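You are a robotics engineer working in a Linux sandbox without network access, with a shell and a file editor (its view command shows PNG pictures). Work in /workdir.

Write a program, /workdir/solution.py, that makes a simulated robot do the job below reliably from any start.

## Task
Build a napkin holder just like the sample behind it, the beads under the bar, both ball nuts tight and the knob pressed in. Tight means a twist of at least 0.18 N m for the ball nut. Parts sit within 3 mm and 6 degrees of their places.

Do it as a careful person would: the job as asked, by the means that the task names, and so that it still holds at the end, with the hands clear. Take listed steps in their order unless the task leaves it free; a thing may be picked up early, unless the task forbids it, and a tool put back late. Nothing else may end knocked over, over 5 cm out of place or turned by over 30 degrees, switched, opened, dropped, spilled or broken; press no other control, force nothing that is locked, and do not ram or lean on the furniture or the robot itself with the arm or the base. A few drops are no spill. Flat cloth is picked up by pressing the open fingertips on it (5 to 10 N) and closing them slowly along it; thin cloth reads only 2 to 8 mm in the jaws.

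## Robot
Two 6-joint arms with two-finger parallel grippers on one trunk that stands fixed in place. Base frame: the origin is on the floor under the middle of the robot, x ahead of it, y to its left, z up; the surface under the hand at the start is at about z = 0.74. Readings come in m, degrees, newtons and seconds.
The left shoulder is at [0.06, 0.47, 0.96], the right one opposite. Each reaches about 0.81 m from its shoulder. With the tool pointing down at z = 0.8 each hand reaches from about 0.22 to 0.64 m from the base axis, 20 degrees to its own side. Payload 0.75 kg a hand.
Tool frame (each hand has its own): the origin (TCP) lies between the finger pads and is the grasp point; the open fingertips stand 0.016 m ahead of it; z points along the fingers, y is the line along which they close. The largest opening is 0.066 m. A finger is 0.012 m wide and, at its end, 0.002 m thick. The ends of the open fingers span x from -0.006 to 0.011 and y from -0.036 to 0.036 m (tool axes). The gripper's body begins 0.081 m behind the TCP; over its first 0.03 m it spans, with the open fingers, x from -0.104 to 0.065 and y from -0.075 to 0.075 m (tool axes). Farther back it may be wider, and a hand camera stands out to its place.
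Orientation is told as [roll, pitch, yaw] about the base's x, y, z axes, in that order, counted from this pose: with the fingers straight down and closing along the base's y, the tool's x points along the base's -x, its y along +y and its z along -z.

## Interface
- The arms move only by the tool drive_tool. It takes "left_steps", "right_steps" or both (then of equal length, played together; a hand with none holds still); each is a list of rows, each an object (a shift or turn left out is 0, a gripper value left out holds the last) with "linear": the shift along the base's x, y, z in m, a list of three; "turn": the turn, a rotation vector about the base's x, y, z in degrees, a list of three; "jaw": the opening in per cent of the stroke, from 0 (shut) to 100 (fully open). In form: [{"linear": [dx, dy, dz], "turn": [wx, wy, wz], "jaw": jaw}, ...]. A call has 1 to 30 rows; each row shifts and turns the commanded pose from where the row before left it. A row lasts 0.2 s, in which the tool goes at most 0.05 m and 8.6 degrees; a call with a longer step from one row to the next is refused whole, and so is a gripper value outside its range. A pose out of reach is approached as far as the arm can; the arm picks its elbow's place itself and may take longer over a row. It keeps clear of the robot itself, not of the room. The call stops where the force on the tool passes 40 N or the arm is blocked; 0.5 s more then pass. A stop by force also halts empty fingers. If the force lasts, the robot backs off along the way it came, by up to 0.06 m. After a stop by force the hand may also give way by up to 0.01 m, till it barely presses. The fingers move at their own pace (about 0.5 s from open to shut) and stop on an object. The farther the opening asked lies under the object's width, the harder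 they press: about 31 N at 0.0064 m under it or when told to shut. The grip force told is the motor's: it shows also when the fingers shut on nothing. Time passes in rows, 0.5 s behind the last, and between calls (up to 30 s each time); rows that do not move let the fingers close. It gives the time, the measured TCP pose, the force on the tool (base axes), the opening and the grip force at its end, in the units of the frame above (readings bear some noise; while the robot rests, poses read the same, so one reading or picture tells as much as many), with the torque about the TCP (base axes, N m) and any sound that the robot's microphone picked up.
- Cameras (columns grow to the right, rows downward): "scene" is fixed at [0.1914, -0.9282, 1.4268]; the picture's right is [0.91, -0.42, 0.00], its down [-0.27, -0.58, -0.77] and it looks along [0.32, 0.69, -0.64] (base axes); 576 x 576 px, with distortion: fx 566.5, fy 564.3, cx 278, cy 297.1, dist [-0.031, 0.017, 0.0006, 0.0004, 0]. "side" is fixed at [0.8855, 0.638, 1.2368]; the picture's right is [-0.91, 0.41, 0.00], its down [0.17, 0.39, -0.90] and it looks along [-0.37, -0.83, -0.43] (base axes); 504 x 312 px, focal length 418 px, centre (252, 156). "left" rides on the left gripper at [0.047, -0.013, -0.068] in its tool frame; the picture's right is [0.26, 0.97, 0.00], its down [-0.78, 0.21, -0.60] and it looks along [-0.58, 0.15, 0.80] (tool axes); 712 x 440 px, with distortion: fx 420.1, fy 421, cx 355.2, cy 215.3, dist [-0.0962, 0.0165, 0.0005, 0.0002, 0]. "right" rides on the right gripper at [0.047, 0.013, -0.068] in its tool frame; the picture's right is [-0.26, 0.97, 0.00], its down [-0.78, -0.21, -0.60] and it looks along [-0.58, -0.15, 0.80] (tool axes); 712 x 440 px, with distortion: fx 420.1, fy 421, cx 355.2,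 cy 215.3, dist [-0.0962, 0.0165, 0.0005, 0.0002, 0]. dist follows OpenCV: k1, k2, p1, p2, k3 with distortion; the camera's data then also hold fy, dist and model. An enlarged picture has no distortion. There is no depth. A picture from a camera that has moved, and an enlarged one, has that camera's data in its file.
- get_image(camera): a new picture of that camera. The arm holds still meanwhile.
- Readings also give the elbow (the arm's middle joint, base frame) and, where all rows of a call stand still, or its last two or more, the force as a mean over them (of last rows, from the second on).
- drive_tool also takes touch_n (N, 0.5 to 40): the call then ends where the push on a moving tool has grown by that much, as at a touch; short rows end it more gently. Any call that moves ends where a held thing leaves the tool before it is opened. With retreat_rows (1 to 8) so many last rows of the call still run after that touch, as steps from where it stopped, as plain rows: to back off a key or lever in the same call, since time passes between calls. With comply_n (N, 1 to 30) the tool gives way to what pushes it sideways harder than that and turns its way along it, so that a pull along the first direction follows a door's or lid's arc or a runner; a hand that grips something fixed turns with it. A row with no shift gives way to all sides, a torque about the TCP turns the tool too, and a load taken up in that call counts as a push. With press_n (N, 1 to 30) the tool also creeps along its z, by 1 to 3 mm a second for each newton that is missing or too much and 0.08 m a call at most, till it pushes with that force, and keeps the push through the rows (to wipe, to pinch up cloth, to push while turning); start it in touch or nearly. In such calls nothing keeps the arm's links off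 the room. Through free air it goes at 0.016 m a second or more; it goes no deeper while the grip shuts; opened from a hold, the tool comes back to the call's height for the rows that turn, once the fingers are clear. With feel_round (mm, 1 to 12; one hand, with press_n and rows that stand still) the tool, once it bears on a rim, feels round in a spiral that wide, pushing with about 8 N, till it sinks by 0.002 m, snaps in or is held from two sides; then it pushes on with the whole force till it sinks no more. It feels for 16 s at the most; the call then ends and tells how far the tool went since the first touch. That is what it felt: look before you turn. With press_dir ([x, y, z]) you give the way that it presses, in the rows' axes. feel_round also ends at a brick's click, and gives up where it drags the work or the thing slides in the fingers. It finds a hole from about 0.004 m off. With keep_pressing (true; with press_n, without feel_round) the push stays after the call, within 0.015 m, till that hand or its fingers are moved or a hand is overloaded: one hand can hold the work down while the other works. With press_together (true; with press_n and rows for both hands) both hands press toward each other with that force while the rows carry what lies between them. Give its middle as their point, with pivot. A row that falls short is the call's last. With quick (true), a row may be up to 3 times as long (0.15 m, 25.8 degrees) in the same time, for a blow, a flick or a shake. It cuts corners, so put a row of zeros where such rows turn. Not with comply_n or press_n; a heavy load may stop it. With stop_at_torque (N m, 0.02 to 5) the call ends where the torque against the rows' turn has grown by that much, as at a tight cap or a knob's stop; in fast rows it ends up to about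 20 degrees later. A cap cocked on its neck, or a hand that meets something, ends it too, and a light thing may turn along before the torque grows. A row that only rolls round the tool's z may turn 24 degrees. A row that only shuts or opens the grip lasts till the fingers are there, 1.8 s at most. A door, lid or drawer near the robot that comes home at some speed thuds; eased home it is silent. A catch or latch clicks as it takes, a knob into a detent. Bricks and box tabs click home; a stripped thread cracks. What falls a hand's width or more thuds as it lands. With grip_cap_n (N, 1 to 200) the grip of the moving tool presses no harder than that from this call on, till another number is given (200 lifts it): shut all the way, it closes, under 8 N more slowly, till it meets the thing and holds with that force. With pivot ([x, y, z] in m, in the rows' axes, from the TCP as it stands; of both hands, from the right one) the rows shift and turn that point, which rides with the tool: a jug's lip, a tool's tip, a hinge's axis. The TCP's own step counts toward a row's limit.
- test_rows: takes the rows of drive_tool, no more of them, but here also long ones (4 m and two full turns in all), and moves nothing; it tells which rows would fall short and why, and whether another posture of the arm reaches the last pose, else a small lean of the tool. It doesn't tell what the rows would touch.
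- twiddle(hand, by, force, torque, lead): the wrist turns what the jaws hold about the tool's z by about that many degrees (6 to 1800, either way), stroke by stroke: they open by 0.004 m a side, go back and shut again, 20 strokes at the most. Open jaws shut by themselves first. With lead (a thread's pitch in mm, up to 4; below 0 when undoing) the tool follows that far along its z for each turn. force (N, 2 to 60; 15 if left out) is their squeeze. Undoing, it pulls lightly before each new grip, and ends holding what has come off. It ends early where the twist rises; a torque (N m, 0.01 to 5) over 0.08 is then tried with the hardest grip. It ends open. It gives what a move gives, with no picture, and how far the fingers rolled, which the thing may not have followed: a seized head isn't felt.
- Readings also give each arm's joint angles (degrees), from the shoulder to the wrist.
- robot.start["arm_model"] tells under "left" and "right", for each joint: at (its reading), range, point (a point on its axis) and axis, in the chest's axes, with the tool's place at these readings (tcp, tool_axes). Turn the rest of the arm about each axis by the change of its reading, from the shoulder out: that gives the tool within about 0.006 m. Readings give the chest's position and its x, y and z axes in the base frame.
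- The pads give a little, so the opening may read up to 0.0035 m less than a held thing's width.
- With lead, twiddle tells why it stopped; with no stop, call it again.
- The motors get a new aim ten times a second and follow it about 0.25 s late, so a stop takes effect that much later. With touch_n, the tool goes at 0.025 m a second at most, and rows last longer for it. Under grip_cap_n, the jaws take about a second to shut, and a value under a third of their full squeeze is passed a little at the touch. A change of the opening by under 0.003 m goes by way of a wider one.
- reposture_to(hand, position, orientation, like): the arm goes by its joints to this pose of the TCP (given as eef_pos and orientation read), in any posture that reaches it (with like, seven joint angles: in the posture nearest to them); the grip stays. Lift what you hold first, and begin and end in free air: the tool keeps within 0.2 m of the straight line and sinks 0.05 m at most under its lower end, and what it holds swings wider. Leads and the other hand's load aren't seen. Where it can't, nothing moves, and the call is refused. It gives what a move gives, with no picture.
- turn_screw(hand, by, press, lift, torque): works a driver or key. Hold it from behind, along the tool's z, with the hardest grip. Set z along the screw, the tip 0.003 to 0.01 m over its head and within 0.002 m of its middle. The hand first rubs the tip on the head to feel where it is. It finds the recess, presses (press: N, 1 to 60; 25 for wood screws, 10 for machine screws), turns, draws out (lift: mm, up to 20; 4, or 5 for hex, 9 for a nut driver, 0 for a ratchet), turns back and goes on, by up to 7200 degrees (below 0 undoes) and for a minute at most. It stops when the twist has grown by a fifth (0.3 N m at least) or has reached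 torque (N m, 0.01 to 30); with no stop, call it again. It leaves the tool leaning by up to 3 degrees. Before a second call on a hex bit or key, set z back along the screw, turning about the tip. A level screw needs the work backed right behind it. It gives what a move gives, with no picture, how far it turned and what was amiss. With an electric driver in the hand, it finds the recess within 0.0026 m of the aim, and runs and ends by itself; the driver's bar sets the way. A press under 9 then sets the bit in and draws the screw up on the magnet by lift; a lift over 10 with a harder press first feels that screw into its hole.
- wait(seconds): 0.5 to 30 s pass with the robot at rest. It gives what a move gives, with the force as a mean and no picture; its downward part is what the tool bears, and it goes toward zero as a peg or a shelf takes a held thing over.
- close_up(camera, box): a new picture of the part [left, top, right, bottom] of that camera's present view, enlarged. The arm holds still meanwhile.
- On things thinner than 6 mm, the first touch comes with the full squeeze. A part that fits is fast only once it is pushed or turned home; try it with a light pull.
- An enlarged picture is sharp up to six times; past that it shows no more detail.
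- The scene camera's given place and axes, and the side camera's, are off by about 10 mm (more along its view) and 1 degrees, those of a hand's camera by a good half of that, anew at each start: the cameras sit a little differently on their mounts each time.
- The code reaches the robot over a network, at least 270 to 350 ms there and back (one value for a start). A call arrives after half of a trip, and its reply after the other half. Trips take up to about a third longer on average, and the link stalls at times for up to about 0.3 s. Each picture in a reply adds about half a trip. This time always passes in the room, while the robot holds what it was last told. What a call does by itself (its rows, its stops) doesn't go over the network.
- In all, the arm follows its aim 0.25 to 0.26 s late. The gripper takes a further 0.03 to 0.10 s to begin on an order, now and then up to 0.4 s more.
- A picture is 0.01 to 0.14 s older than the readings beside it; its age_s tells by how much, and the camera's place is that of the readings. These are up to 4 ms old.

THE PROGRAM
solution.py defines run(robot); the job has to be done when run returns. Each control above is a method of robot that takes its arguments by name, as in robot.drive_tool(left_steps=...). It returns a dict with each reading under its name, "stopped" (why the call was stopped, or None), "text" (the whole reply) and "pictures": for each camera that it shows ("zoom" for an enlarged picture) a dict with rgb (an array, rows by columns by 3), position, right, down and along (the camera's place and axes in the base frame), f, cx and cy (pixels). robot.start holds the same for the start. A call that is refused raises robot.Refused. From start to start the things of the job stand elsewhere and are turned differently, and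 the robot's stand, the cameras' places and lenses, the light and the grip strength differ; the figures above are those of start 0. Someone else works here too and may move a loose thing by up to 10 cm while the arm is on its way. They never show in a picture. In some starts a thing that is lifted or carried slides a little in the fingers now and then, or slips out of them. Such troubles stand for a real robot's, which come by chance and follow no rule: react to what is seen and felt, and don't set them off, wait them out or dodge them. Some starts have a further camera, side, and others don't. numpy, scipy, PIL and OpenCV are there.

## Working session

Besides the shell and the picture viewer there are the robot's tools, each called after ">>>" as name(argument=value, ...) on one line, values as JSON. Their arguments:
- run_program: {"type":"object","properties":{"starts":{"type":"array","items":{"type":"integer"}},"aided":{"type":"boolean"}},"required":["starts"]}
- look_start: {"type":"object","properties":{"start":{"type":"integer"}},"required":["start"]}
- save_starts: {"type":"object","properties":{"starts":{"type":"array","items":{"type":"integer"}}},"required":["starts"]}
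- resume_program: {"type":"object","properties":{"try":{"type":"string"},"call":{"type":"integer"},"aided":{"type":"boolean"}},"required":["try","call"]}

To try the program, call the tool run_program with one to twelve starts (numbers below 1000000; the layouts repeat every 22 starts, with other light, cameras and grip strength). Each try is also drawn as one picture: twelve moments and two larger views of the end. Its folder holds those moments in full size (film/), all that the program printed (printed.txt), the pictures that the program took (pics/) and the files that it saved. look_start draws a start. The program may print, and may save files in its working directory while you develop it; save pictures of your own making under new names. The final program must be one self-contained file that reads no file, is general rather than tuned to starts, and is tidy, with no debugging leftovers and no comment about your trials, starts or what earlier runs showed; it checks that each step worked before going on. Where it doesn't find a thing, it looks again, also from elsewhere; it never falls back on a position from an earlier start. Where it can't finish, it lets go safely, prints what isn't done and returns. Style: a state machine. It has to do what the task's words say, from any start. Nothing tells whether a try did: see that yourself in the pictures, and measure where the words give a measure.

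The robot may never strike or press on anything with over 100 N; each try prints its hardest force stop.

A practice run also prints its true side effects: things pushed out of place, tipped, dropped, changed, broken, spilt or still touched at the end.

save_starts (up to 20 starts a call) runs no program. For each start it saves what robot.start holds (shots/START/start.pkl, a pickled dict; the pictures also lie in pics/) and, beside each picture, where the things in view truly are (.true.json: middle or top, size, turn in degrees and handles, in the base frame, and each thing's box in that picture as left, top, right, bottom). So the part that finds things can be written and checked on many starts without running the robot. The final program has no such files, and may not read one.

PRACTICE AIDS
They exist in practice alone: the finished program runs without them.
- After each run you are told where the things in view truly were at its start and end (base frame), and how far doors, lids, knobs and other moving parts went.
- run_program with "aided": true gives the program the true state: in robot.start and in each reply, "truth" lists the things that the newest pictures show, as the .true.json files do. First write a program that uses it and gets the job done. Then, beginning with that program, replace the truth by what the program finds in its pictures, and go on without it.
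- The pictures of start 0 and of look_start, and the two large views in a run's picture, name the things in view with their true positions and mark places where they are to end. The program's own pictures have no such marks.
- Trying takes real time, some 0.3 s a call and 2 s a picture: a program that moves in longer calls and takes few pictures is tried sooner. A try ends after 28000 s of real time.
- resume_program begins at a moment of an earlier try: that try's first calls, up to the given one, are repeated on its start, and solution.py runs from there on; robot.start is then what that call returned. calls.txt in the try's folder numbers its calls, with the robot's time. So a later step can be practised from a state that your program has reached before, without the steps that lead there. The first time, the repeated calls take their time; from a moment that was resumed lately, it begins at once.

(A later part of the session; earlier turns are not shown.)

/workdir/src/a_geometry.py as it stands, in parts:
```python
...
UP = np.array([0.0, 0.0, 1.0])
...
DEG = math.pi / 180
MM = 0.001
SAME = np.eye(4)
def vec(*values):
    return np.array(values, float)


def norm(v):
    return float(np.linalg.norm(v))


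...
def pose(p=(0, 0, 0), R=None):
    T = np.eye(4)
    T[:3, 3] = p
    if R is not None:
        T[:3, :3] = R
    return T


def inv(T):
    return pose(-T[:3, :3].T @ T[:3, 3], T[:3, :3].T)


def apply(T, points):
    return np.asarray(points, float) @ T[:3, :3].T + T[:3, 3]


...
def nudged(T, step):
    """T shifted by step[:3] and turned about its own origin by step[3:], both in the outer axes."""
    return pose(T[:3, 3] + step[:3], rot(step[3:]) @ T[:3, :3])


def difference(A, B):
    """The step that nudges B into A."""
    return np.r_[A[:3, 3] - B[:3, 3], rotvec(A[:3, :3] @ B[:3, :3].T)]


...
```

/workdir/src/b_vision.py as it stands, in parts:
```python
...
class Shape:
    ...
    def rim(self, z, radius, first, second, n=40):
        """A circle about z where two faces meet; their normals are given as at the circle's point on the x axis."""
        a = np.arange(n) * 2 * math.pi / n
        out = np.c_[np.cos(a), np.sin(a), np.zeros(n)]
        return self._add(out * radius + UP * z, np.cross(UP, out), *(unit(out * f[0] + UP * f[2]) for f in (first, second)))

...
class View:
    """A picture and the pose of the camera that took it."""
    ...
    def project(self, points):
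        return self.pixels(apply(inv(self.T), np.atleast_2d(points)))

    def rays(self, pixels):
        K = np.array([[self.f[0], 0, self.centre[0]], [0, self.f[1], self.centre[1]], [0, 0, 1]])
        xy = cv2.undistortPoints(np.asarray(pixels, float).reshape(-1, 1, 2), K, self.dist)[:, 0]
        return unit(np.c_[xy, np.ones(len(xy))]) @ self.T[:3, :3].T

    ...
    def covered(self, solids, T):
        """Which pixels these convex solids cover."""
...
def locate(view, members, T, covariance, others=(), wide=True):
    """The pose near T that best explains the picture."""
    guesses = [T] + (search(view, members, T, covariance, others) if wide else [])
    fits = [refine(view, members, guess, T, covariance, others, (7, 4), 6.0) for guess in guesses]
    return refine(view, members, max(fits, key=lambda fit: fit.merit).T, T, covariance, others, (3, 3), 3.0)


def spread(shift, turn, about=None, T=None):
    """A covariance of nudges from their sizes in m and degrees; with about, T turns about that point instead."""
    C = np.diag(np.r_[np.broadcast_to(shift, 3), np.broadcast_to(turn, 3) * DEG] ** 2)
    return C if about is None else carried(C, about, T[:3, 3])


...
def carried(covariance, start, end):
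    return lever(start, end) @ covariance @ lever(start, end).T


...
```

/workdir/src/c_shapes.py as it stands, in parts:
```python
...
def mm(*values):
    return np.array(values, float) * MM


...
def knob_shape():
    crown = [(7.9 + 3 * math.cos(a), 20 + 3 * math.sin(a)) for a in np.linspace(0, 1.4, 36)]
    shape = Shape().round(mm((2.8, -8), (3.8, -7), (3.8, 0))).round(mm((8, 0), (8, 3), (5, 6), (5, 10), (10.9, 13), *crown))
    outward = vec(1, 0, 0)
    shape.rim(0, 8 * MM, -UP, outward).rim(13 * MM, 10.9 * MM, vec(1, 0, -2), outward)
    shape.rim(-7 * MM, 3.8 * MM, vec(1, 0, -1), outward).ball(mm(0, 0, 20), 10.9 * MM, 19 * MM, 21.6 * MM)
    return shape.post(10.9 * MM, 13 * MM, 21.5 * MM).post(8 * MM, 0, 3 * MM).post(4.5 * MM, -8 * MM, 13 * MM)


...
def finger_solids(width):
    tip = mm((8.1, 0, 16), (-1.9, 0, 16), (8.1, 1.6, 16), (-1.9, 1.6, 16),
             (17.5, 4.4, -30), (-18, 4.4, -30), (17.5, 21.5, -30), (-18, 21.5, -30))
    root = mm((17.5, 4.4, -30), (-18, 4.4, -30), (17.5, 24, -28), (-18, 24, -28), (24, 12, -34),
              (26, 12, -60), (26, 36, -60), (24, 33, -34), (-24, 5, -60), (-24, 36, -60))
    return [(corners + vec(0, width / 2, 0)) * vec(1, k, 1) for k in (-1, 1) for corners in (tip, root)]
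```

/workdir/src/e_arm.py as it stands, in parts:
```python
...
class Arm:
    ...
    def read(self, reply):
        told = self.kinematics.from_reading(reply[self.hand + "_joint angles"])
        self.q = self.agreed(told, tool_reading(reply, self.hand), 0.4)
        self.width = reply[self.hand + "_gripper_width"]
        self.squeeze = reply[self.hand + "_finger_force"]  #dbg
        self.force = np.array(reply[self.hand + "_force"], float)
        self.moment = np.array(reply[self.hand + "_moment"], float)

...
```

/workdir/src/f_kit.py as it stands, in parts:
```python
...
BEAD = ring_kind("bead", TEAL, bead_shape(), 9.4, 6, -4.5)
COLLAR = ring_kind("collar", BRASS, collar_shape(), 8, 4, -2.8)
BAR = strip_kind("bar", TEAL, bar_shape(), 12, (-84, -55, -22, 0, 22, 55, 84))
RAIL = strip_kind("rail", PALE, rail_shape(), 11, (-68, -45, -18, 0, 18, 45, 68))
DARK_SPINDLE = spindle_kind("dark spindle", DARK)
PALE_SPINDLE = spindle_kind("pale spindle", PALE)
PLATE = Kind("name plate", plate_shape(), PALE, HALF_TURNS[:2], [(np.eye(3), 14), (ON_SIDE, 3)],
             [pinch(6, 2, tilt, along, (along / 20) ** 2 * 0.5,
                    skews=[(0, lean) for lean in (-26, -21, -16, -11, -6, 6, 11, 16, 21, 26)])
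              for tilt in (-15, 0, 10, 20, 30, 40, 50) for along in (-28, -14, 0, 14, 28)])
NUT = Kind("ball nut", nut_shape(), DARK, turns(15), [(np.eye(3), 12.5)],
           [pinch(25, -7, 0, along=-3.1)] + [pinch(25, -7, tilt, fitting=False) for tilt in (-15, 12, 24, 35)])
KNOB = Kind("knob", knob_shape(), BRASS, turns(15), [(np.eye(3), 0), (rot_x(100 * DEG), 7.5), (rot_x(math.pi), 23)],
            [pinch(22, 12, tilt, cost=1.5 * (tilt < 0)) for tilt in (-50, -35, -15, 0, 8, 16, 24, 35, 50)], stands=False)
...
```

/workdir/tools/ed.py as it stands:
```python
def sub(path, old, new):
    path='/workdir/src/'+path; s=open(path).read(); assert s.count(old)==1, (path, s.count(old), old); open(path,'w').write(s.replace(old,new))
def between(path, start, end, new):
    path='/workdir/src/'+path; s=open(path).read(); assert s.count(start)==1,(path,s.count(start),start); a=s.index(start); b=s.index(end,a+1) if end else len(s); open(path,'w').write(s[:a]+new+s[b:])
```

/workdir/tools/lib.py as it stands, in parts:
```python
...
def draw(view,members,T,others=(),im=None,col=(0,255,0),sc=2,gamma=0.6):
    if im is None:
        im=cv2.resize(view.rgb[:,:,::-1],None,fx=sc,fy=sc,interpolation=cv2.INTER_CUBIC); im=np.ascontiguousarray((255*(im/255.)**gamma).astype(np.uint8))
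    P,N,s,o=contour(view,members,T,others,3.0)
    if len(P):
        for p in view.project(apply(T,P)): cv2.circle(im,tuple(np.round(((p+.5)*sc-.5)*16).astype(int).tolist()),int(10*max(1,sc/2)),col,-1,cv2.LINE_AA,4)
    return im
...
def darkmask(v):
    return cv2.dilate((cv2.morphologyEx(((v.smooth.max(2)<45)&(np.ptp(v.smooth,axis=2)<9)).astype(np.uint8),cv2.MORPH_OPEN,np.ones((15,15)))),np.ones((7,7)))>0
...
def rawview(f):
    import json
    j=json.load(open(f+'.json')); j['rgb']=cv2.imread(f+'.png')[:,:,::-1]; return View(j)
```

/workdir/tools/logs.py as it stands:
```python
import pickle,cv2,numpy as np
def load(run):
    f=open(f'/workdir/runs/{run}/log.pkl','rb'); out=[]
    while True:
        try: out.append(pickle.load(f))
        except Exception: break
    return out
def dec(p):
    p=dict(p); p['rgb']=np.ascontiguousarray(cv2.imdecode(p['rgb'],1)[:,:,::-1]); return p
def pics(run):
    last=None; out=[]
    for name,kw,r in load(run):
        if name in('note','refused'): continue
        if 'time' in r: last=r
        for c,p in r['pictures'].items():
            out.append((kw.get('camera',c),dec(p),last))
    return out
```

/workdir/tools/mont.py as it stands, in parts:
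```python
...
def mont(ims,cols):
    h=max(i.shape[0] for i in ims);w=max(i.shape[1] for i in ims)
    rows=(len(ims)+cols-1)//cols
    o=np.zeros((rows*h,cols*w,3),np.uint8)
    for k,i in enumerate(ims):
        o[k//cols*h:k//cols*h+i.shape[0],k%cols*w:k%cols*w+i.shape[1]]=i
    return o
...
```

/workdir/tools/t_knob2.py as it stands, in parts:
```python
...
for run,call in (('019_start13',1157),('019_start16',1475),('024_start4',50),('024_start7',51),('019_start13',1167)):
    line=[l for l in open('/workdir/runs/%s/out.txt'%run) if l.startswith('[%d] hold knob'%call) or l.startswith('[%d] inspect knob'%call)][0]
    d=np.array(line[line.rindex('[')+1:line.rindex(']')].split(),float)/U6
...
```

```bash
cd /workdir; cat tools/t_st.py; sed -n '/^def note_view/,/^def note_state/p' src/dev_log.py; sed -n 78,104p src/h_finding.py; cat tools/t_lk.py | head -40
```

```text
# helpers: job from a snapshot, scene views and hand views of a run
from lib import *
import glob,pickle,types
from lib import _LOG
class Replay0:
    class Refused(Exception): pass
    def __init__(s,run):
        s.L=load(run); s.start=dict(s.L[0][2]); s.start['pictures']={c:dec(p) for c,p in s.start['pictures'].items()}
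def job_at(run,call,state='choose'):
    rb=Replay0(run); job=Job(rb); _LOG.pop('seats',None)
    f=sorted(glob.glob('/workdir/runs/%s/snap_%04d_%s.pkl'%(run,call,state)))[0]
    load_state(job,f); return job
def scene_at(job,call):
    n=0; scene=[]
    for name,kw,r in job.robot.L:
        if name in('note','refused','start'): continue
        n+=1
        if n>call: break
        if r.get('pictures') and kw['camera']=='scene':
            if name=='get_image': scene=[]
            v=View(dec(list(r['pictures'].values())[0])); v.T=job.eyes.scene_camera(job.belief['scene'])@inv(job.eyes.told_scene)@v.T; scene.append(v)
    return scene
def hand_at(job,call):
    n=0; cur=None
    for name,kw,r in job.robot.L:
        if name=='note' and kw=='view' and n==call:
            cur.T=r[1]; cur.blind=cur.covered(finger_solids(r[3]),r[2]); return cur
        if name in('note','refused','start'): continue
        n+=1
        if n==call: cur=View(dec(list(r['pictures'].values())[0]))
def tintmap(f,tint,k=3):
    im=f.rgb[:,:,::-1].copy(); m=im//2; m[f.tinted(tint)]=(0,0,255); m[f.blind]=0
    return cv2.resize(np.hstack([im,m]),None,fx=k,fy=k,interpolation=cv2.INTER_NEAREST)
def note_view(eyes, arm, view):
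    if _LOG["robot"]:
        _LOG["robot"].note("view", (arm.hand, view.T, arm.T, arm.width, [(f.name, f.T) for f in eyes.world.fixtures],
                                    [(p.kind.name, p.T) for p in eyes.world.parts if p.local is not None]))


def note_part(part):
    if _LOG["robot"] and part.local is not None:
        _LOG["robot"].note("part", (part.kind.name, part.T))


def record(robot):
    _LOG["file"] = open("out.txt", "w")
    _LOG["robot"] = Recorder(robot)
    return _LOG["robot"]


def log_reply(arm, reply):
    extra = {k: v for k, v in reply.items() if k not in ("text", "pictures", "truth", "stopped", "time", "stops so far") and not k.startswith(("left", "right", "chest"))}
    if reply["stopped"] or extra:
        log("  !", arm.hand, reply["stopped"], extra, arm.force, "w %.1f" % (arm.width * 1e3))


def note_state(job, state):
def match_part(view, world, part, T, doubt, wide=True):
    """Fit a part near T; the fit's worth joins how well its edges and its colour agree."""
    fit = locate(view, part.members, T, doubt, world.screens(view, T, part.kind.length / 2 + 0.01, part), wide)
    inside = within(view, fit.pixels) & (view.rgb.min(2) < GLARE)
    colour = view.tinted(part.kind.tint)[inside].sum() / (inside.sum() + 1)
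    fit.worth = fit.support * min(1.0, 0.4 + colour) * min(1.0, 0.5 + fit.count / 50) - 0.008 * fit.cost
    return fit


def identify(view, world, relief, part, pixel, turned):
    """The best fit of a loose part whose middle is seen near the pixel, turned about as the pose turned tells."""
    kind, guesses, fits = part.kind, [], []
    for level, shift in itertools.product((TABLE_Z, TRAY_Z), JITTER):
        T = relief.lay(kind, pose(view.on_level(pixel, level + turned[2, 3])[0] + shift, turned[:3, :3]))
        T = pose(view.on_level(pixel, T[2, 3])[0], T[:3, :3])
        if all(abs(T[2, 3] - other[2, 3]) > 0.003 or norm(difference(T, other)[3:]) > 5 * DEG for other in guesses):
            guesses.append(T)
    for T in guesses:
        tilt = 0.3 if np.abs(T[2, :3]).max() > 0.9999 else 4
        fit = match_part(view, world, part, T, spread((0.003, 0.003, 0.001), (tilt, tilt, 2 if kind.length > 0.05 else 8)),
                         kind.length > 0.1)
        rest = min((abs(relief.lay(kind, shifted(fit.T, shift / 2))[2, 3] - fit.T[2, 3]) for shift in JITTER))
        fit.worth -= min(0.3, 20 * max(rest - 0.003, 0))
        fits.append(fit)
    return max(fits, key=lambda fit: fit.worth)


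# t_lk.py run calls... : hand pictures with the believed fixtures drawn
from lib import *
run=sys.argv[1]; calls=[int(a) for a in sys.argv[2:]]; n=0; ims=[]
MEM=dict(base=BASE_MEMBERS,rack=RACK_MEMBERS,tray=TRAY_MEMBERS,sample=SAMPLE_MEMBERS[:1])
for name,kw,r in load(run):
    if name=='note' and kw=='view' and n in calls and cur is not None:
        cur.T=r[1]; im=None
        for nm,T in r[4]: im=draw(cur,MEM[nm],T,im=im,sc=1,gamma=.7)
        cv2.putText(im,str(n),(3,16),0,.6,(0,255,255),2); ims.append(im); cur=None
    if name in('note','refused','start'): continue
    n+=1
    if n in calls: cur=View(dec(list(r['pictures'].values())[0]))
cv2.imwrite('/workdir/view/out.png',mont(ims,2))
```

```bash
cd /workdir/tools; cat > /tmp/k3.py <<'E'
from t_st import *
np.set_printoptions(precision=2,suppress=True,linewidth=160)
for f in sorted(glob.glob('/workdir/runs/0[23][0-9]_*/out.txt')):
    run=f.split('/')[3]
    if run[:3]<'029': continue
    L=open(f).read().split('\n')
    idx=[i for i,l in enumerate(L) if 'MOVE knob' in l]
    if not idx: continue
    T=L[idx[0]:]
    calls=[int(l[1:l.index(']')]) for l in T if 'hold knob' in l][:2]
    ins=[l.split(' in ')[1][:20] for l in T if ' in [' in l]
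    out=[]; n=0; cur=None
    for name,kw,r in load(run):
        if name=='note' and kw=='view' and n in calls and cur is not None:
            cur.T=r[1]; cur.blind=cv2.dilate(cur.covered(finger_solids(r[3]),r[2]).astype(np.uint8),np.ones((7,7),np.uint8))>0
            B=dict(r[4])['base']; parts=r[5]
            kinds={k.name:k for k in (BEAD,BAR,DARK_SPINDLE,PALE_SPINDLE,PLATE,RAIL,COLLAR,NUT,KNOB)}
            scr=[(kinds[nm].shape,P,0.0015) for nm,P in parts if nm not in('bar','bead')]
            bar=[P for nm,P in parts if nm=='bar'][0]
            T0=pose(apply(B,mm(0,0,18)),B[:3,:3])
            fit=locate(cur,[(BAR.shape,SAME)],T0,spread((0.001,0.001,0.0003),(0.3,0.3,0.5)),scr,False)
            out.append('%.2f/%3d %s'%(fit.support,fit.count,(fit.T-T0)[:3,3]*1e3)); cur=None
        if name in('note','refused','start'): continue
        n+=1
        if n in calls: cur=View(dec(list(r['pictures'].values())[0]))
    print(run,*out,'placed',(bar-T0)[:2,3]*1e3,'IN',ins)
E
PYTHONPATH=.:$PYTHONPATH python3 /tmp/k3.py
```

```text
029_start4401 0.91/223 [-1.04  0.28 -0.27] 0.93/222 [-1.36  0.72 -0.1 ] placed [-0.86  0.04] IN ['[-1.54 -1.01  0.24 -']
029_start4402 0.93/117 [-0.39 -1.07 -0.03] 1.00/ 88 [-0.21  0.01 -0.02] placed [-0.4   1.33] IN ['[-1.4  -0.47  0.67  ']
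029_start4404 0.92/313 [-0.96  0.82  0.07] 0.94/279 [-0.93  1.03  0.06] placed [-0.91 -0.05] IN ['[-1.36  0.67  0.6   ']
029_start4406 0.90/128 [-0.91 -0.35  0.27] 0.93/127 [-0.03  0.42  0.04] placed [-0.72  0.58] IN ['[-0.47 -0.39  0.69  ']
029_start4409 0.91/291 [-0.6  -0.59  0.47] 0.93/305 [-0.59 -0.13  0.36] placed [-0.94 -0.1 ] IN ['[-1.98 -0.5   0.08 -']
029_start4410 0.91/119 [-0.47  0.7   0.22] 0.93/115 [0.89 0.99 0.12] placed [0.47 0.43] IN ['[ 0.05  0.56  0.63 -']
029_start4411 0.96/134 [-0.56 -0.01  0.01] 0.99/ 96 [-0.06 -0.07 -0.  ] placed [-0.1  -0.12] IN ['[ 0.33  0.27 -0.04  ']
029_start4413 0.95/115 [-1.27 -0.05  0.01] 1.00/ 73 [-0.1  -0.32 -0.01] placed [-0.36 -0.22] IN ['[-0.16  0.82  0.26  ']
029_start4417 0.96/181 [-0.35 -0.12  0.03] 0.97/167 [-0.12 -0.06  0.04] placed [-0.43  0.34] IN ['[-1.25 -0.88  0.67  ']
030_start6600 0.95/ 68 [-0.87 -0.57  0.05] 1.00/ 78 [-0.08 -0.42 -0.  ] placed [-0.1   0.02] IN ['[-0.66 -0.24  0.75  ']
030_start6605 0.94/254 [ 0.6  -0.26  0.19] 0.94/241 [ 0.61 -0.02 -0.17] placed [0.31 0.4 ] IN ['[ 0.04 -0.24  0.24 -']
030_start6607 0.90/194 [-1.63 -0.43 -0.12] 0.90/225 [-1.51 -0.13 -0.19] placed [-0.25 -0.01] IN ['[-1.01  0.6   0.46  ']
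030_start6608 0.97/165 [0.17 0.42 0.01] 0.98/152 [0.33 0.49 0.04] placed [0.55 0.51] IN ['[-1.02 -0.12  0.47 -']
030_start6612 0.90/265 [-0.82  0.06 -0.05] 0.92/272 [-0.64 -0.4  -0.01] placed [-0.36  0.03] IN ['[-0.76 -0.42  0.78 -']
030_start6614 0.99/129 [-0.69  1.04  0.05] 0.99/104 [-0.57  1.38  0.05] placed [0.47 0.55] IN ['[-1.02  0.58 -0.07 -']
030_start6615 0.98/ 50 [-0.7  -0.28  0.02] 1.00/ 44 [-0.53  0.09  0.01] placed [-0.59 -0.  ] IN ['[-0.83 -0.28  0.73  ']
030_start6616 0.94/217 [-0.3  -0.14 -0.04] 0.96/196 [-0.47  0.08 -0.09] placed [-0.96 -0.05] IN ['[-0.26  0.83  0.23  ']
030_start6618 0.95/187 [-0.58  0.27 -0.04] 0.99/171 [-0.21  0.49 -0.01] placed [-0.48  0.08] IN ['[ 0.97  0.36 -0.54  ']
030_start6620 0.97/180 [-1.19  0.94  0.09] 0.97/161 [-1.29  0.92  0.03] placed [0.36 0.54] IN ['[-1.61  0.37 -0.04 -']
030_start6621 0.91/157 [-1.06 -0.05  0.06] 0.99/130 [-0.78 -0.02 -0.1 ] placed [-0.85 -0.  ] IN ['[-0.35  0.07  0.37 -']
```

```bash
cd /workdir/tools; cat > /tmp/k4.py <<'E'
from lib import *
np.set_printoptions(precision=1,suppress=True,linewidth=160)
N=(794,796,803,808,814,822,829,835,841,848,856,863,875,882)
V={}
for n in N:
    v=rawview(f'/workdir/runs/031_start8810/pics/{n}_right'); 
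    if n==794: T0=v.T.copy()
    v.T=T0.copy(); v.blind=darkmask(v); V[n]=v
v=V[794]
M=pose(mm(47,13,-68),np.array([[-0.26,0.97,0],[-0.78,-0.21,-0.60],[-0.58,-0.15,0.80]]).T)
M[:3,:3]=Rotation.from_matrix(M[:3,:3]).as_matrix()
tool=T0@inv(M)
ray=v.rays(np.array([[341.,168]]))[0]
Tk=pose(v.T[:3,3]+ray*0.093-UP*0.018)
fk=locate(v,[(KNOB.shape,SAME)],Tk,spread(0.006,1)); K0=locate(v,[(KNOB.shape,SAME)],fk.T,spread(0.003,1)).T
pad=apply(K0,mm(0,0,16.5)); axes=np.kron(np.eye(2),tool[:3,:3])
def dbt(T,shift,turn): return carried(axes@spread((shift,0.0004,shift),vec(0.35,1,0.35)*turn)@axes.T,pad,T[:3,3])
def old(view,T):
    fit=None
    for shift,turn,enough in ((0.001,2.0,0.8),(0.004,9.0,0.7),(0.012,9.0,0)):
        other=locate(view,[(KNOB.shape,SAME)],T,dbt(T,shift,turn),(),shift>0.002)
        if fit is None or other.support>fit.support+0.08 and other.support*other.count>28: fit=other
        if fit.support>enough: break
    return fit
def new(view,T):
    fits=[]
    for a in (0,-6,6,-12,12):
        G=nudged(pose(pad),np.r_[0,0,0,tool[:3,1]*a*DEG])@inv(pose(pad))@T
        f=locate(view,[(KNOB.shape,SAME)],G,dbt(G,0.001,4),(),False)
        fits.append((f.support-0.002*abs(a),f))
    return max(fits,key=lambda x:x[0])[1]
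for name,fn in (('old',old),('new',new)):
    T=K0; print(name); ims=[]
    for n in N:
        f=fn(V[n],T); T=f.T
        d=difference(T,K0)
        print(n,'%.2f/%d'%(f.support,f.count),'tilt %.1f'%(d[3:]@tool[:3,1]/DEG),'foot',tool[:3,:3].T@(apply(T,mm(0,0,-8))-apply(K0,mm(0,0,-8)))*1e3,'head',tool[:3,:3].T@(apply(T,mm(0,0,16.5))-pad)*1e3)
        ims.append(draw(V[n],[(KNOB.shape,SAME)],T,sc=2,col=(0,0,255))[100:470,540:840])
    cv2.imwrite(f'/workdir/view/k4{name}.png',mont(ims,7))
cv2.imwrite('/workdir/view/k4.png',np.vstack([cv2.imread(f'/workdir/view/k4{n}.png') for n in('old','new')]))
E
PYTHONPATH=.:$PYTHONPATH python3 /tmp/k4.py
```

```text
old
794 0.99/59 tilt 0.0 foot [ 0.  0. -0.] head [ 0. -0. -0.]
796 0.95/57 tilt -0.3 foot [-0.2 -0.   0.1] head [-0.  -0.   0.1]
803 0.97/60 tilt 1.9 foot [ 0.6 -0.1  0.1] head [-0.2 -0.   0.1]
808 0.92/63 tilt 5.5 foot [ 1.9 -0.2 -0. ] head [-0.4 -0.   0.1]
814 0.87/61 tilt 4.0 foot [ 0.7 -0.6  0.5] head [-1.  -0.   0.6]
822 0.92/61 tilt 4.4 foot [ 0.6 -0.9  0.9] head [-1.2 -0.1  0.9]
829 0.90/63 tilt 4.5 foot [ 0.6 -1.1  1. ] head [-1.3 -0.1  1.1]
835 0.91/63 tilt 5.2 foot [ 0.7 -1.1  1.2] head [-1.5 -0.1  1.3]
841 0.94/63 tilt 5.4 foot [ 0.7 -1.1  1.3] head [-1.6 -0.2  1.5]
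848 0.89/66 tilt 5.7 foot [ 0.7 -1.1  1.4] head [-1.7 -0.2  1.5]
856 0.96/68 tilt 7.5 foot [ 1.2 -1.1  1.5] head [-2.  -0.2  1.7]
863 0.91/72 tilt 8.4 foot [ 1.4 -1.3  1.7] head [-2.2 -0.2  2. ]
875 0.91/75 tilt 8.7 foot [ 1.4 -1.4  1.8] head [-2.2 -0.3  2.1]
882 0.92/77 tilt 8.6 foot [ 1.4 -1.6  2.1] head [-2.3 -0.3  2.4]
new
794 0.99/59 tilt -0.1 foot [-0.  0.  0.] head [-0. -0.  0.]
796 0.95/58 tilt -0.3 foot [-0.2 -0.   0.1] head [-0.1 -0.   0.1]
803 0.96/61 tilt 2.0 foot [ 0.7 -0.1  0.1] head [-0.2 -0.   0.1]
808 0.92/62 tilt 5.7 foot [ 2.  -0.2  0.1] head [-0.5 -0.   0.2]
814 0.92/73 tilt 10.4 foot [ 3.7 -0.2 -0.3] head [-0.7  0.   0. ]
822 0.92/59 tilt 4.3 foot [ 0.8 -0.9  0.6] head [-1.1 -0.   0.7]
829 0.94/76 tilt 11.0 foot [ 3.7 -0.3 -0. ] head [-0.9 -0.   0.4]
835 0.95/71 tilt 11.5 foot [ 4.  -0.3 -0.3] head [-0.9 -0.   0.2]
841 0.93/74 tilt 11.7 foot [ 4.2 -0.2 -0.4] head [-0.8  0.   0. ]
848 0.95/74 tilt 12.0 foot [ 4.3 -0.3 -0.5] head [-0.8  0.  -0. ]
856 0.96/68 tilt 7.7 foot [ 1.8 -0.9  0.7] head [-1.5 -0.1  0.9]
863 0.94/71 tilt 8.4 foot [ 1.7 -1.2  1.3] head [-1.9 -0.2  1.5]
875 0.94/74 tilt 8.6 foot [ 1.5 -1.3  1.7] head [-2.1 -0.2  1.9]
882 0.93/75 tilt 8.7 foot [ 1.4 -1.6  2. ] head [-2.3 -0.3  2.3]
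```

View /workdir/view/k4.png

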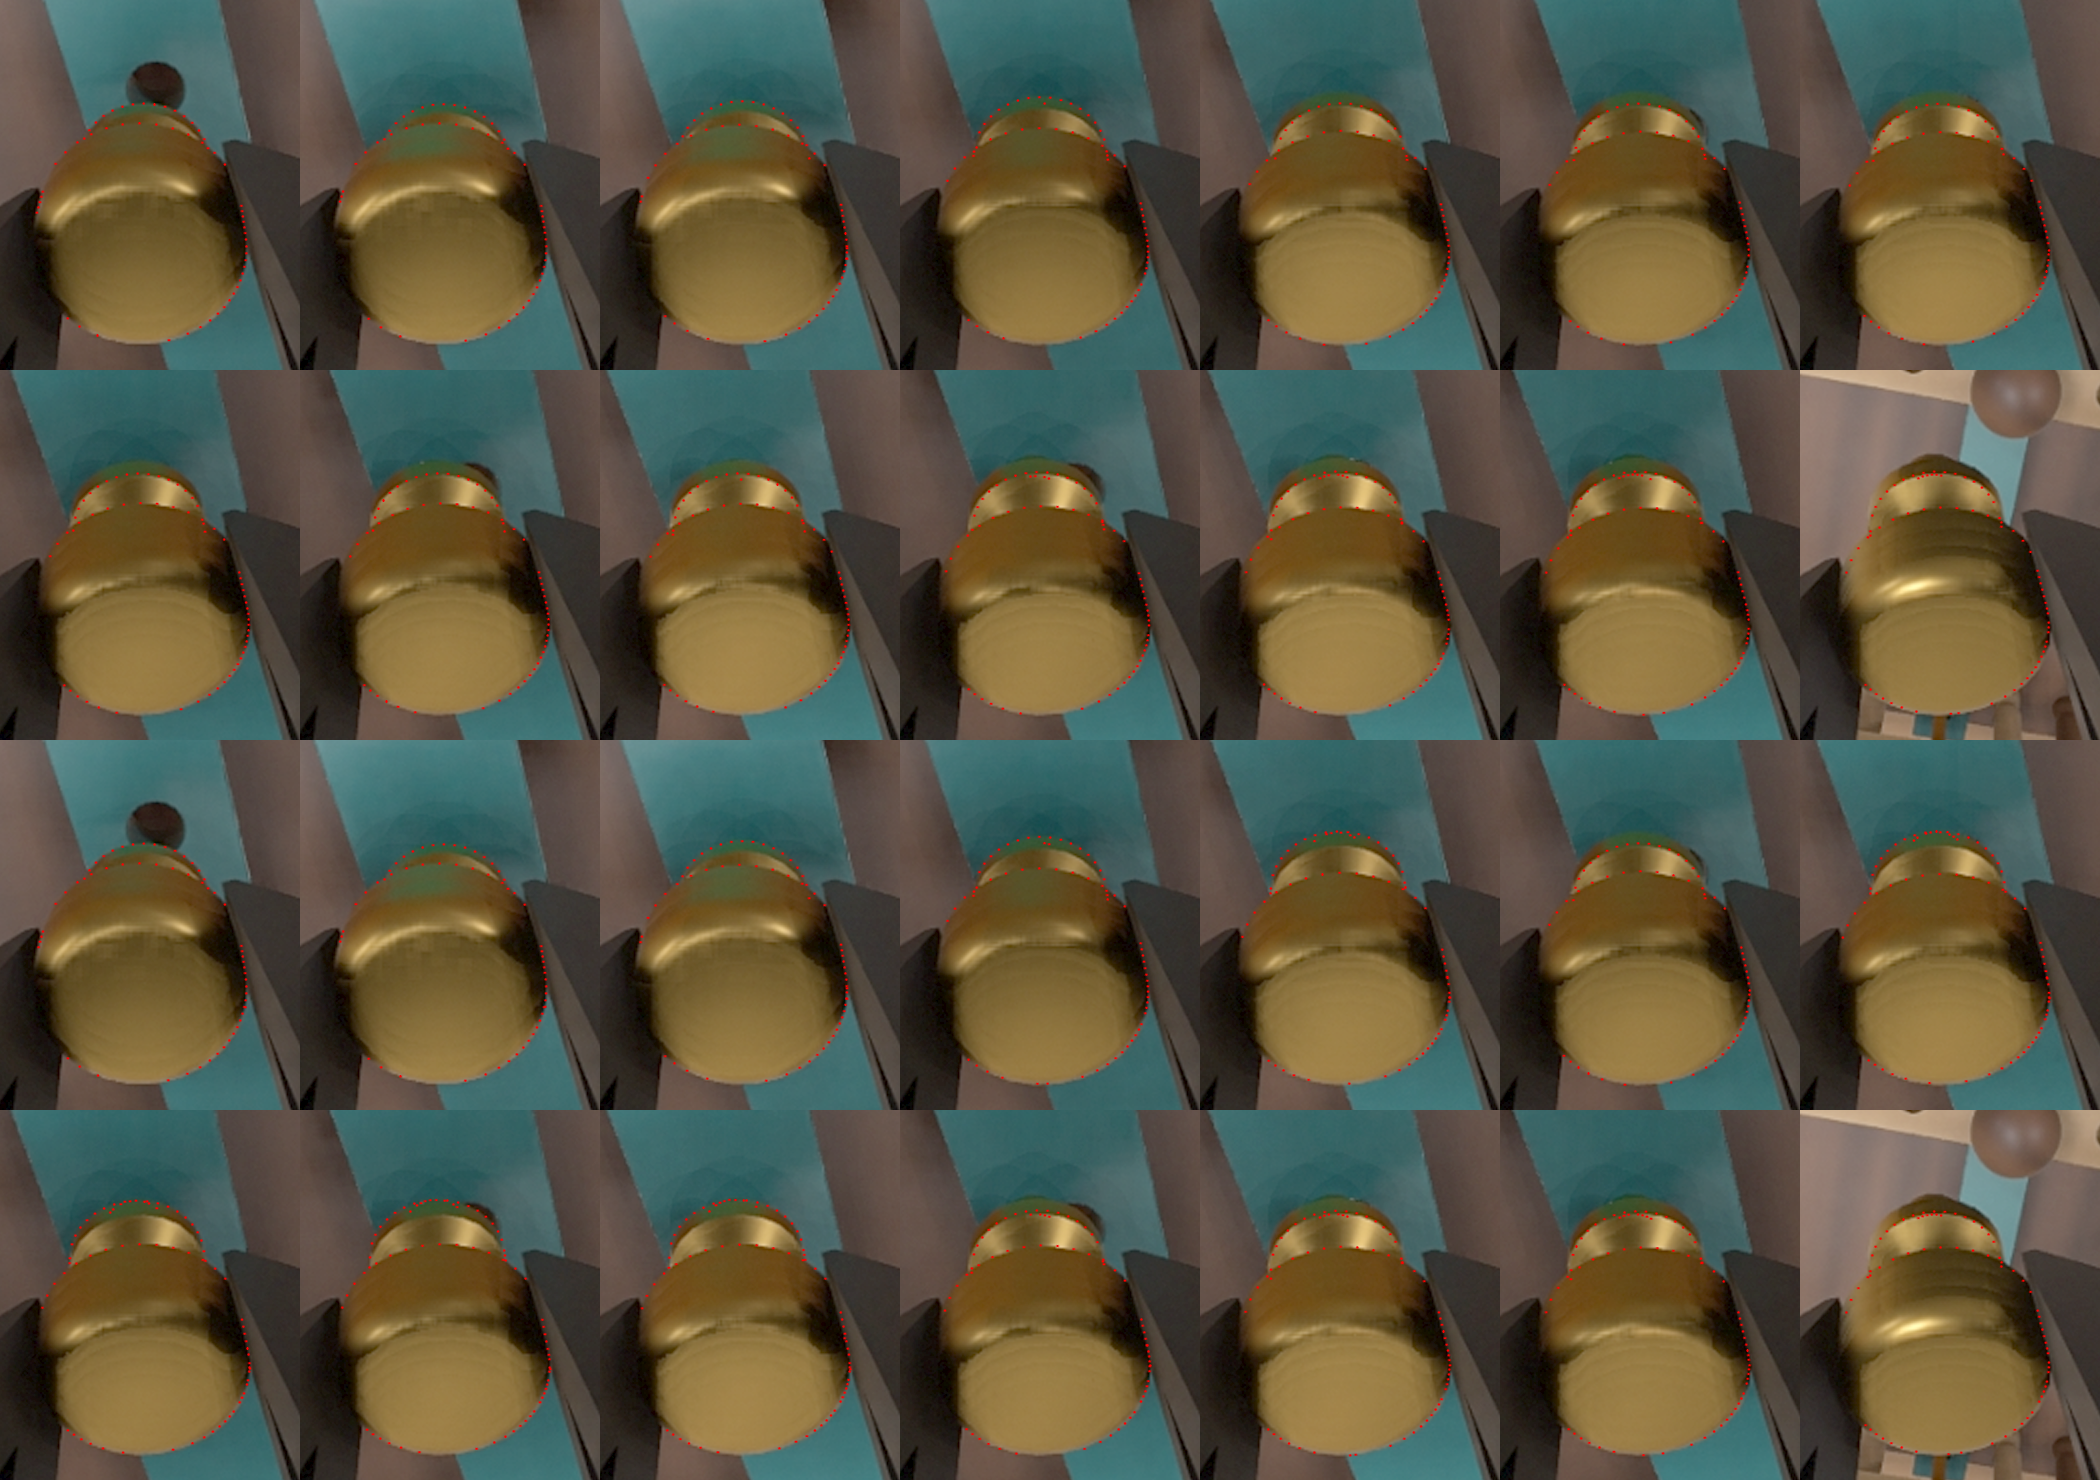

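```bash
cd /workdir; sed -n 21,146p src/b_vision.py; sed -n 279,304p src/b_vision.py
```

```text
    def _add(self, points, tangents, first, second, darker=0.0):
        rows = np.stack([np.broadcast_to(a, points.shape) for a in (points, tangents, first, second)], 1)
        self.edges = np.concatenate([self.edges, rows])
        self.darker = np.concatenate([self.darker, np.broadcast_to(darker, points.shape)])
        return self

    def line(self, a, b, first, second, step=0.002, darker=0.0):
        a, b = np.asarray(a, float), np.asarray(b, float)
        n = max(2, int(norm(b - a) / step))
        return self._add(a + np.outer((np.arange(n) + 0.5) / n, b - a), unit(b - a), first, second, darker)

    def circle(self, centre, radius, facing=1, hole=False, n=20):
        a = np.arange(n) * 2 * math.pi / n
        out = np.c_[np.cos(a), np.sin(a), np.zeros(n)]
        return self._add(centre + out * radius, np.cross(UP, out), UP * facing, UP * facing if hole else out,
                         -out if hole else 0.0)

    def rim(self, z, radius, first, second, n=40):
        """A circle about z where two faces meet; their normals are given as at the circle's point on the x axis."""
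        a = np.arange(n) * 2 * math.pi / n
        out = np.c_[np.cos(a), np.sin(a), np.zeros(n)]
        return self._add(out * radius + UP * z, np.cross(UP, out), *(unit(out * f[0] + UP * f[2]) for f in (first, second)))

    def box(self, low, high, bottom=True, step=0.002):
        ends = np.array([low, high], float)
        axes = np.eye(3)
        for k in range(3):
            i, j = (k + 1) % 3, (k + 2) % 3
            for si in (0, 1):
                for sj in (0, 1):
                    a, b = ends.copy()
                    a[i] = b[i] = ends[si, i]
                    a[j] = b[j] = ends[sj, j]
                    if bottom or k == 2 or a[2] > ends[0, 2]:
                        self.line(a, b, axes[i] * (2 * si - 1), axes[j] * (2 * sj - 1), step)
        self.solids.append(box_corners(low, high))
        return self

    def round(self, profile, at=(0, 0, 0), step=0.001):
        """A surface turned about z through the profile's (radius, height) points, from the bottom up."""
        profile = np.array(profile, float)
        for a, b in zip(profile, profile[1:]):
            n = max(1, int(norm(b - a) / step))
            outward = unit(vec(b[1] - a[1], a[0] - b[0]))
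            rows = np.c_[a + np.outer((np.arange(n) + 0.5) / n, b - a), np.tile(outward, (n, 1))]
            if self.rounds and np.array_equal(self.rounds[-1][0], at):
                rows = np.vstack([self.rounds.pop()[1], rows])
            self.rounds.append((np.array(at, float), rows))
        return self

    def ball(self, centre, radius, low=-1.0, high=1.0):
        self.balls.append((np.array(centre, float), radius, low, high))
        return self

    def post(self, radius, low, high, at=(0, 0, 0), top_radius=None):
        """A round solid about z."""
        a = np.arange(10) * math.pi / 5
        ring = np.c_[np.cos(a), np.sin(a), np.zeros(10)]
        self.solids.append(np.vstack([ring * radius + UP * low, ring * (top_radius or radius) + UP * high]) + at)
        return self

    def radius(self):
        if self._radius is None:
            self._radius = np.linalg.norm(np.vstack(self.solids or [np.zeros(3)]), axis=1).max()
        return self._radius

    def planes(self):
        if self._planes is None:
            self._planes = [np.unique(np.round(ConvexHull(s).equations, 6), axis=0) for s in self.solids]
        return self._planes

    def outline(self, eye):
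        """Points on the contours seen from eye, the normals across them, and whether the darker side is known."""
        P, tangent, first, second = self.edges.transpose(1, 0, 2)
        look = unit(eye - P)
        front = np.maximum((first * look).sum(1), (second * look).sum(1)) > 0.08
        across = unit(np.cross(tangent, look))
        across *= np.where((across * (first + second)).sum(1) < 0, -1, 1)[:, None]
        points, normals, signs = [P[front]], [across[front]], [-np.sign((across * self.darker).sum(1))[front]]
        for at, rows in self.rounds:
            e = eye - at
            r, z, nr, nz = rows.T
            c = (nr * r + nz * (z - e[2])) / (nr * norm(e[:2]) + 1e-9)
            seen = np.abs(c) < 1
            for side in (-1, 1):
                a = math.atan2(e[1], e[0]) + side * np.arccos(c[seen])
                out = np.c_[np.cos(a), np.sin(a), np.zeros(len(a))]
                points.append(at + out * r[seen, None] + np.outer(z[seen], UP))
                normals.append(out * nr[seen, None] + np.outer(nz[seen], UP))
        for centre, radius, low, high in self.balls:
            d = eye - centre
            u = unit(np.cross(d, vec(0.31, 0.53, 0.79)))
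            a = np.arange(64) * math.pi / 32
            s = radius / norm(d)
            out = (np.outer(np.cos(a), u) + np.outer(np.sin(a), np.cross(unit(d), u))) * math.sqrt(max(0, 1 - s * s)) + unit(d) * s
            on = centre + out * radius
            keep = (on[:, 2] > low) & (on[:, 2] < high)
            points.append(on[keep])
            normals.append(out[keep])
        points, normals = np.vstack(points), np.vstack(normals)
        return points, normals, np.r_[signs[0], np.zeros(len(points) - len(signs[0]))]

    def hides(self, eye, points, margin, clear=0.0015):
        """Which points are out of eye's sight behind the solids, these grown by margin."""
        hidden = np.zeros(len(points), bool)
        rays = points - eye
        length = np.linalg.norm(rays, axis=1)
        for corners, planes in zip(self.solids, self.planes()):
            centre = corners.mean(0) - eye
            near = np.flatnonzero(centre @ centre - (rays @ centre / length) ** 2
                                  < (np.linalg.norm(corners - eye - centre, axis=1).max() + abs(margin)) ** 2)
            if not len(near):
                continue
            rate = rays[near] @ planes[:, :3].T
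            rate[np.abs(rate) < 1e-12] = 1e-12
            t = (margin - planes[:, 3] - planes[:, :3] @ eye) / rate
            enter = np.where(rate < 0, t, -np.inf).max(1)
            leave = np.where(rate > 0, t, np.inf).min(1)
            hidden[near] |= (enter < leave) & (leave > 0) & (enter < 1 - (clear + 2 * max(margin, 0)) / length[near])
        return hidden


# ---------------------------------------------------------------- pictures

TRUST = 0.15    # neighbouring contour points share their errors, so each counts as this much of a measurement

def contour(view, members, T, others=(), spacing=4.0, whole=False):
    """The visible contour of members (shape, pose within T): points in T's axes, pixel normals, darker sides, owners."""
    to_camera = inv(view.T) @ T
    eye = inv(to_camera)[:3, 3]
    rows = []
    for owner, (shape, M) in enumerate(members):
        P, N, sign = shape.outline(apply(inv(M), eye))
        rows.append(np.c_[apply(M, P), N @ M[:3, :3].T, sign, np.full(len(P), owner)])
    rows = np.vstack(rows)
    local = apply(to_camera, rows[:, :3])
    pixels = view.pixels(local)
    keep = (local[:, 2] > 0.02) & (whole or view.shows(pixels))
    rows, local, pixels = rows[keep], local[keep], pixels[keep]
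    normals = unit((rows[:, 3:6] @ to_camera[:3, :3].T)[:, :2])
    cell = np.c_[pixels // spacing, np.arctan2(normals[:, 1], normals[:, 0]) // 0.8] @ vec(1e6, 1e2, 1)
    keep = np.sort(np.unique(cell, return_index=True)[1])
    rows, normals = rows[keep], normals[keep]
    hidden = np.zeros(len(rows), bool)
    for shape, M in members:
        hidden |= shape.hides(apply(inv(M), eye), apply(inv(M), rows[:, :3]), -0.0003)
    for shape, M, margin in others:
        back = inv(M) @ T
        hidden |= shape.hides(apply(back, eye), apply(back, rows[:, :3]), margin)
    return rows[~hidden, :3], normals[~hidden], rows[~hidden, 6], rows[~hidden, 7].astype(int)
```

```bash
cd /workdir/tools; python3 - <<'E'
from ed import *
sub('c_shapes.py',"""    shape.rim(0, 8 * MM, -UP, outward).rim(13 * MM, 10.9 * MM, vec(1, 0, -2), outward)
""","""    shape.rim(0, 8 * MM, -UP, outward).rim(3 * MM, 8 * MM, outward, vec(1, 0, 1)).rim(13 * MM, 10.9 * MM, vec(1, 0, -2), outward)
""")
E
PYTHONPATH=.:$PYTHONPATH python3 /tmp/k4.py
```

```text
old
794 0.90/71 tilt -0.0 foot [-0.  0. -0.] head [ 0. -0. -0.]
796 0.90/69 tilt -0.1 foot [-0. -0.  0.] head [-0. -0.  0.]
803 0.91/75 tilt 1.8 foot [ 0.6 -0.   0. ] head [-0.1 -0.   0. ]
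808 0.92/82 tilt 5.5 foot [ 1.9 -0.2 -0. ] head [-0.4 -0.   0.1]
814 0.92/86 tilt 10.0 foot [ 3.6 -0.2 -0.4] head [-0.7  0.  -0. ]
822 0.90/90 tilt 10.5 foot [ 3.7 -0.1 -0.3] head [-0.8  0.   0.1]
829 0.94/93 tilt 10.8 foot [ 3.7 -0.2 -0.2] head [-0.8 -0.   0.2]
835 0.94/89 tilt 11.4 foot [ 4.  -0.2 -0.3] head [-0.9 -0.   0.2]
841 0.93/90 tilt 11.5 foot [ 4.1 -0.2 -0.4] head [-0.8  0.   0.1]
848 0.94/90 tilt 11.8 foot [ 4.2 -0.2 -0.4] head [-0.8  0.   0.1]
856 0.92/95 tilt 13.6 foot [ 4.8 -0.2 -0.6] head [-0.9  0.   0. ]
863 0.95/95 tilt 14.0 foot [ 5.  -0.3 -0.8] head [-0.9  0.  -0.1]
875 0.93/97 tilt 14.3 foot [ 5.1 -0.4 -0.8] head [-0.9  0.1 -0.1]
882 0.93/99 tilt 14.4 foot [ 5.1 -0.3 -0.7] head [-0.9  0.1  0. ]
new
794 0.93/71 tilt -0.1 foot [-0. -0. -0.] head [ 0. -0. -0.]
796 0.91/69 tilt -0.1 foot [-0.1 -0.   0.1] head [-0.  -0.   0.1]
803 0.89/76 tilt 1.9 foot [ 0.6 -0.   0.1] head [-0.2 -0.   0.1]
808 0.92/81 tilt 5.7 foot [ 2.  -0.3  0. ] head [-0.5 -0.   0.1]
814 0.92/90 tilt 10.2 foot [ 3.6 -0.2 -0.3] head [-0.7  0.   0.1]
822 0.90/90 tilt 10.6 foot [ 3.7 -0.2 -0.3] head [-0.8  0.   0.1]
829 0.94/91 tilt 10.8 foot [ 3.7 -0.2 -0.2] head [-0.9 -0.   0.2]
835 0.94/88 tilt 11.4 foot [ 4.  -0.2 -0.2] head [-0.9 -0.   0.2]
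841 0.93/90 tilt 11.5 foot [ 4.1 -0.2 -0.3] head [-0.8  0.   0.1]
848 0.94/90 tilt 11.8 foot [ 4.2 -0.3 -0.4] head [-0.9  0.   0.1]
856 0.92/95 tilt 13.6 foot [ 4.8 -0.2 -0.6] head [-0.9  0.   0. ]
863 0.94/93 tilt 14.1 foot [ 5.  -0.4 -0.8] head [-0.9  0.  -0. ]
875 0.94/100 tilt 14.3 foot [ 5.1 -0.4 -0.8] head [-0.9  0.1 -0.1]
882 0.93/95 tilt 14.5 foot [ 5.1 -0.4 -0.5] head [-1.   0.   0.3]
```

```bash
cd /workdir/tools; cat > /tmp/k5.py <<'E'
from t_st import *
np.set_printoptions(precision=1,suppress=True,linewidth=160)
new=KNOB.shape; old=copy.deepcopy(new); keep=np.abs(old.edges[:,0,2]-0.003)>1e-6; old.edges=old.edges[keep]; old.darker=old.darker[keep]
for f in sorted(glob.glob('/workdir/runs/0[23][0-9]_*/out.txt')):
    run=f.split('/')[3]
    if run[:3]<'029': continue
    out=[]; pic=None; vw=None
    for name,kw,r in load(run):
        if name=='note' and kw=='view': vw=r
        if name=='note' and kw=='part' and r[0]=='knob' and pic is not None:
            cur=View(dec(pic)); cur.T=vw[1]; cur.blind=cv2.dilate(cur.covered(finger_solids(vw[3]),vw[2]).astype(np.uint8),np.ones((7,7),np.uint8))>0
            a,b=(locate(cur,[(s,SAME)],r[1],spread(0.001,2),(),False) for s in (old,new))
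            out.append('%.2f>%.2f(%.1f)'%(a.support,b.support,norm(apply(a.T,mm(0,0,-8))-apply(b.T,mm(0,0,-8)))*1e3))
        if name in('note','refused','start'): continue
        if r.get('pictures'): pic=list(r['pictures'].values())[0]
    if out: print(run[4:],*out[:7])
E
PYTHONPATH=.:$PYTHONPATH python3 /tmp/k5.py
```

```text
start4401 0.97>0.84(0.0) 0.90>0.92(0.2) 0.84>0.88(0.1) 0.94>0.93(0.4)
start4402 0.98>0.95(0.1) 0.88>0.74(0.1) 0.81>0.77(0.3) 0.93>0.86(0.5)
start4404 0.95>0.90(0.2) 0.94>0.86(0.2) 0.92>0.83(0.2) 0.92>0.87(0.3)
start4406 0.98>0.94(0.1) 0.89>0.83(0.1) 0.85>0.84(0.2) 0.95>0.87(0.1)
start4408 0.58>0.58(0.0) 0.41>0.45(0.1) 0.45>0.41(0.1) 0.78>0.78(0.0)
start4409 0.93>0.81(0.1) 0.96>0.92(0.1) 0.84>0.85(0.1) 0.87>0.88(0.1) 0.94>0.85(1.6) 0.95>0.85(1.3) 0.94>0.82(0.4)
start4410 0.96>0.92(0.1) 0.99>0.88(0.0) 0.92>0.84(0.2) 0.94>0.90(0.5)
start4411 0.95>0.91(0.4) 0.87>0.86(0.2) 0.86>0.84(0.1) 0.97>0.88(0.8) 0.97>0.87(0.1) 0.94>0.88(0.0)
start4413 0.96>0.97(0.2) 0.93>0.82(0.2) 0.88>0.79(0.2) 0.86>0.79(0.1) 0.96>0.89(0.6) 0.89>0.83(0.5) 0.94>0.91(0.6)
start4417 0.94>0.91(0.1) 0.90>0.87(0.1) 0.89>0.88(0.2) 0.95>0.91(0.2)
start6600 0.97>0.95(0.2) 0.93>0.90(0.1) 0.86>0.88(0.2) 0.96>0.90(0.4)
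start6605 0.95>0.86(0.2) 0.92>0.76(0.0) 0.93>0.81(0.2) 0.95>0.91(0.4) 0.91>0.86(1.1) 0.95>0.90(0.8)
start6607 0.97>0.94(0.1) 0.56>0.51(0.7) 0.69>0.63(0.2) 0.56>0.49(0.4) 0.90>0.88(0.1) 0.88>0.85(0.1) 0.88>0.90(0.1)
start6608 0.93>0.87(0.4) 0.97>0.91(0.1) 0.94>0.88(0.1) 0.94>0.90(0.1) 0.91>0.86(1.4)
start6612 0.93>0.85(0.1) 0.83>0.87(0.2) 0.83>0.87(0.4) 0.94>0.83(0.4)
start6614 0.96>0.91(0.5) 0.84>0.78(0.2) 0.91>0.83(0.1) 0.97>0.90(0.4)
start6615 0.91>0.90(0.2) 0.95>0.85(0.1) 0.87>0.72(0.0) 0.87>0.78(0.1) 0.94>0.87(0.4)
start6616 0.97>0.90(0.3) 0.91>0.72(0.4) 0.88>0.75(0.5) 0.92>0.87(0.6)
start6618 0.96>0.91(0.1) 0.86>0.79(0.8) 0.85>0.79(2.0) 0.83>0.78(2.0) 0.84>0.75(1.7) 0.94>0.87(0.3)
start6620 0.94>0.92(0.1) 0.87>0.84(0.2) 0.86>0.82(0.1) 0.92>0.87(0.2)
start6621 0.97>0.93(0.2) 0.97>0.95(0.1) 0.93>0.91(0.1) 0.92>0.87(0.4)
```

```bash
cd /workdir/tools; cat > /tmp/k6.py <<'E'
from t_st import *
ims=[]
for run in ('030_start6618','030_start6615','030_start6616','029_start4402','030_start6605'):
    k=0; pic=None; vw=None
    for name,kw,r in load(run):
        if name=='note' and kw=='view': vw=r
        if name=='note' and kw=='part' and r[0]=='knob' and pic is not None:
            k+=1
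            if k in (2,3):
                cur=View(dec(pic)); cur.T=vw[1]; cur.blind=cv2.dilate(cur.covered(finger_solids(vw[3]),vw[2]).astype(np.uint8),np.ones((7,7),np.uint8))>0
                b=locate(cur,[(KNOB.shape,SAME)],r[1],spread(0.001,2),(),False)
                u,v=(cur.project(apply(b.T,mm(0,0,10)))[0]*3).astype(int)
                ims.append(draw(cur,[(KNOB.shape,SAME)],b.T,sc=3,col=(0,0,255))[max(v-200,0):v+200,u-190:u+190])
        if name in('note','refused','start'): continue
        if r.get('pictures'): pic=list(r['pictures'].values())[0]
cv2.imwrite('/workdir/view/k6.png',mont(ims[::2]+ims[1::2],5))
E
PYTHONPATH=.:$PYTHONPATH python3 /tmp/k6.py
```

```text
(no output)
```

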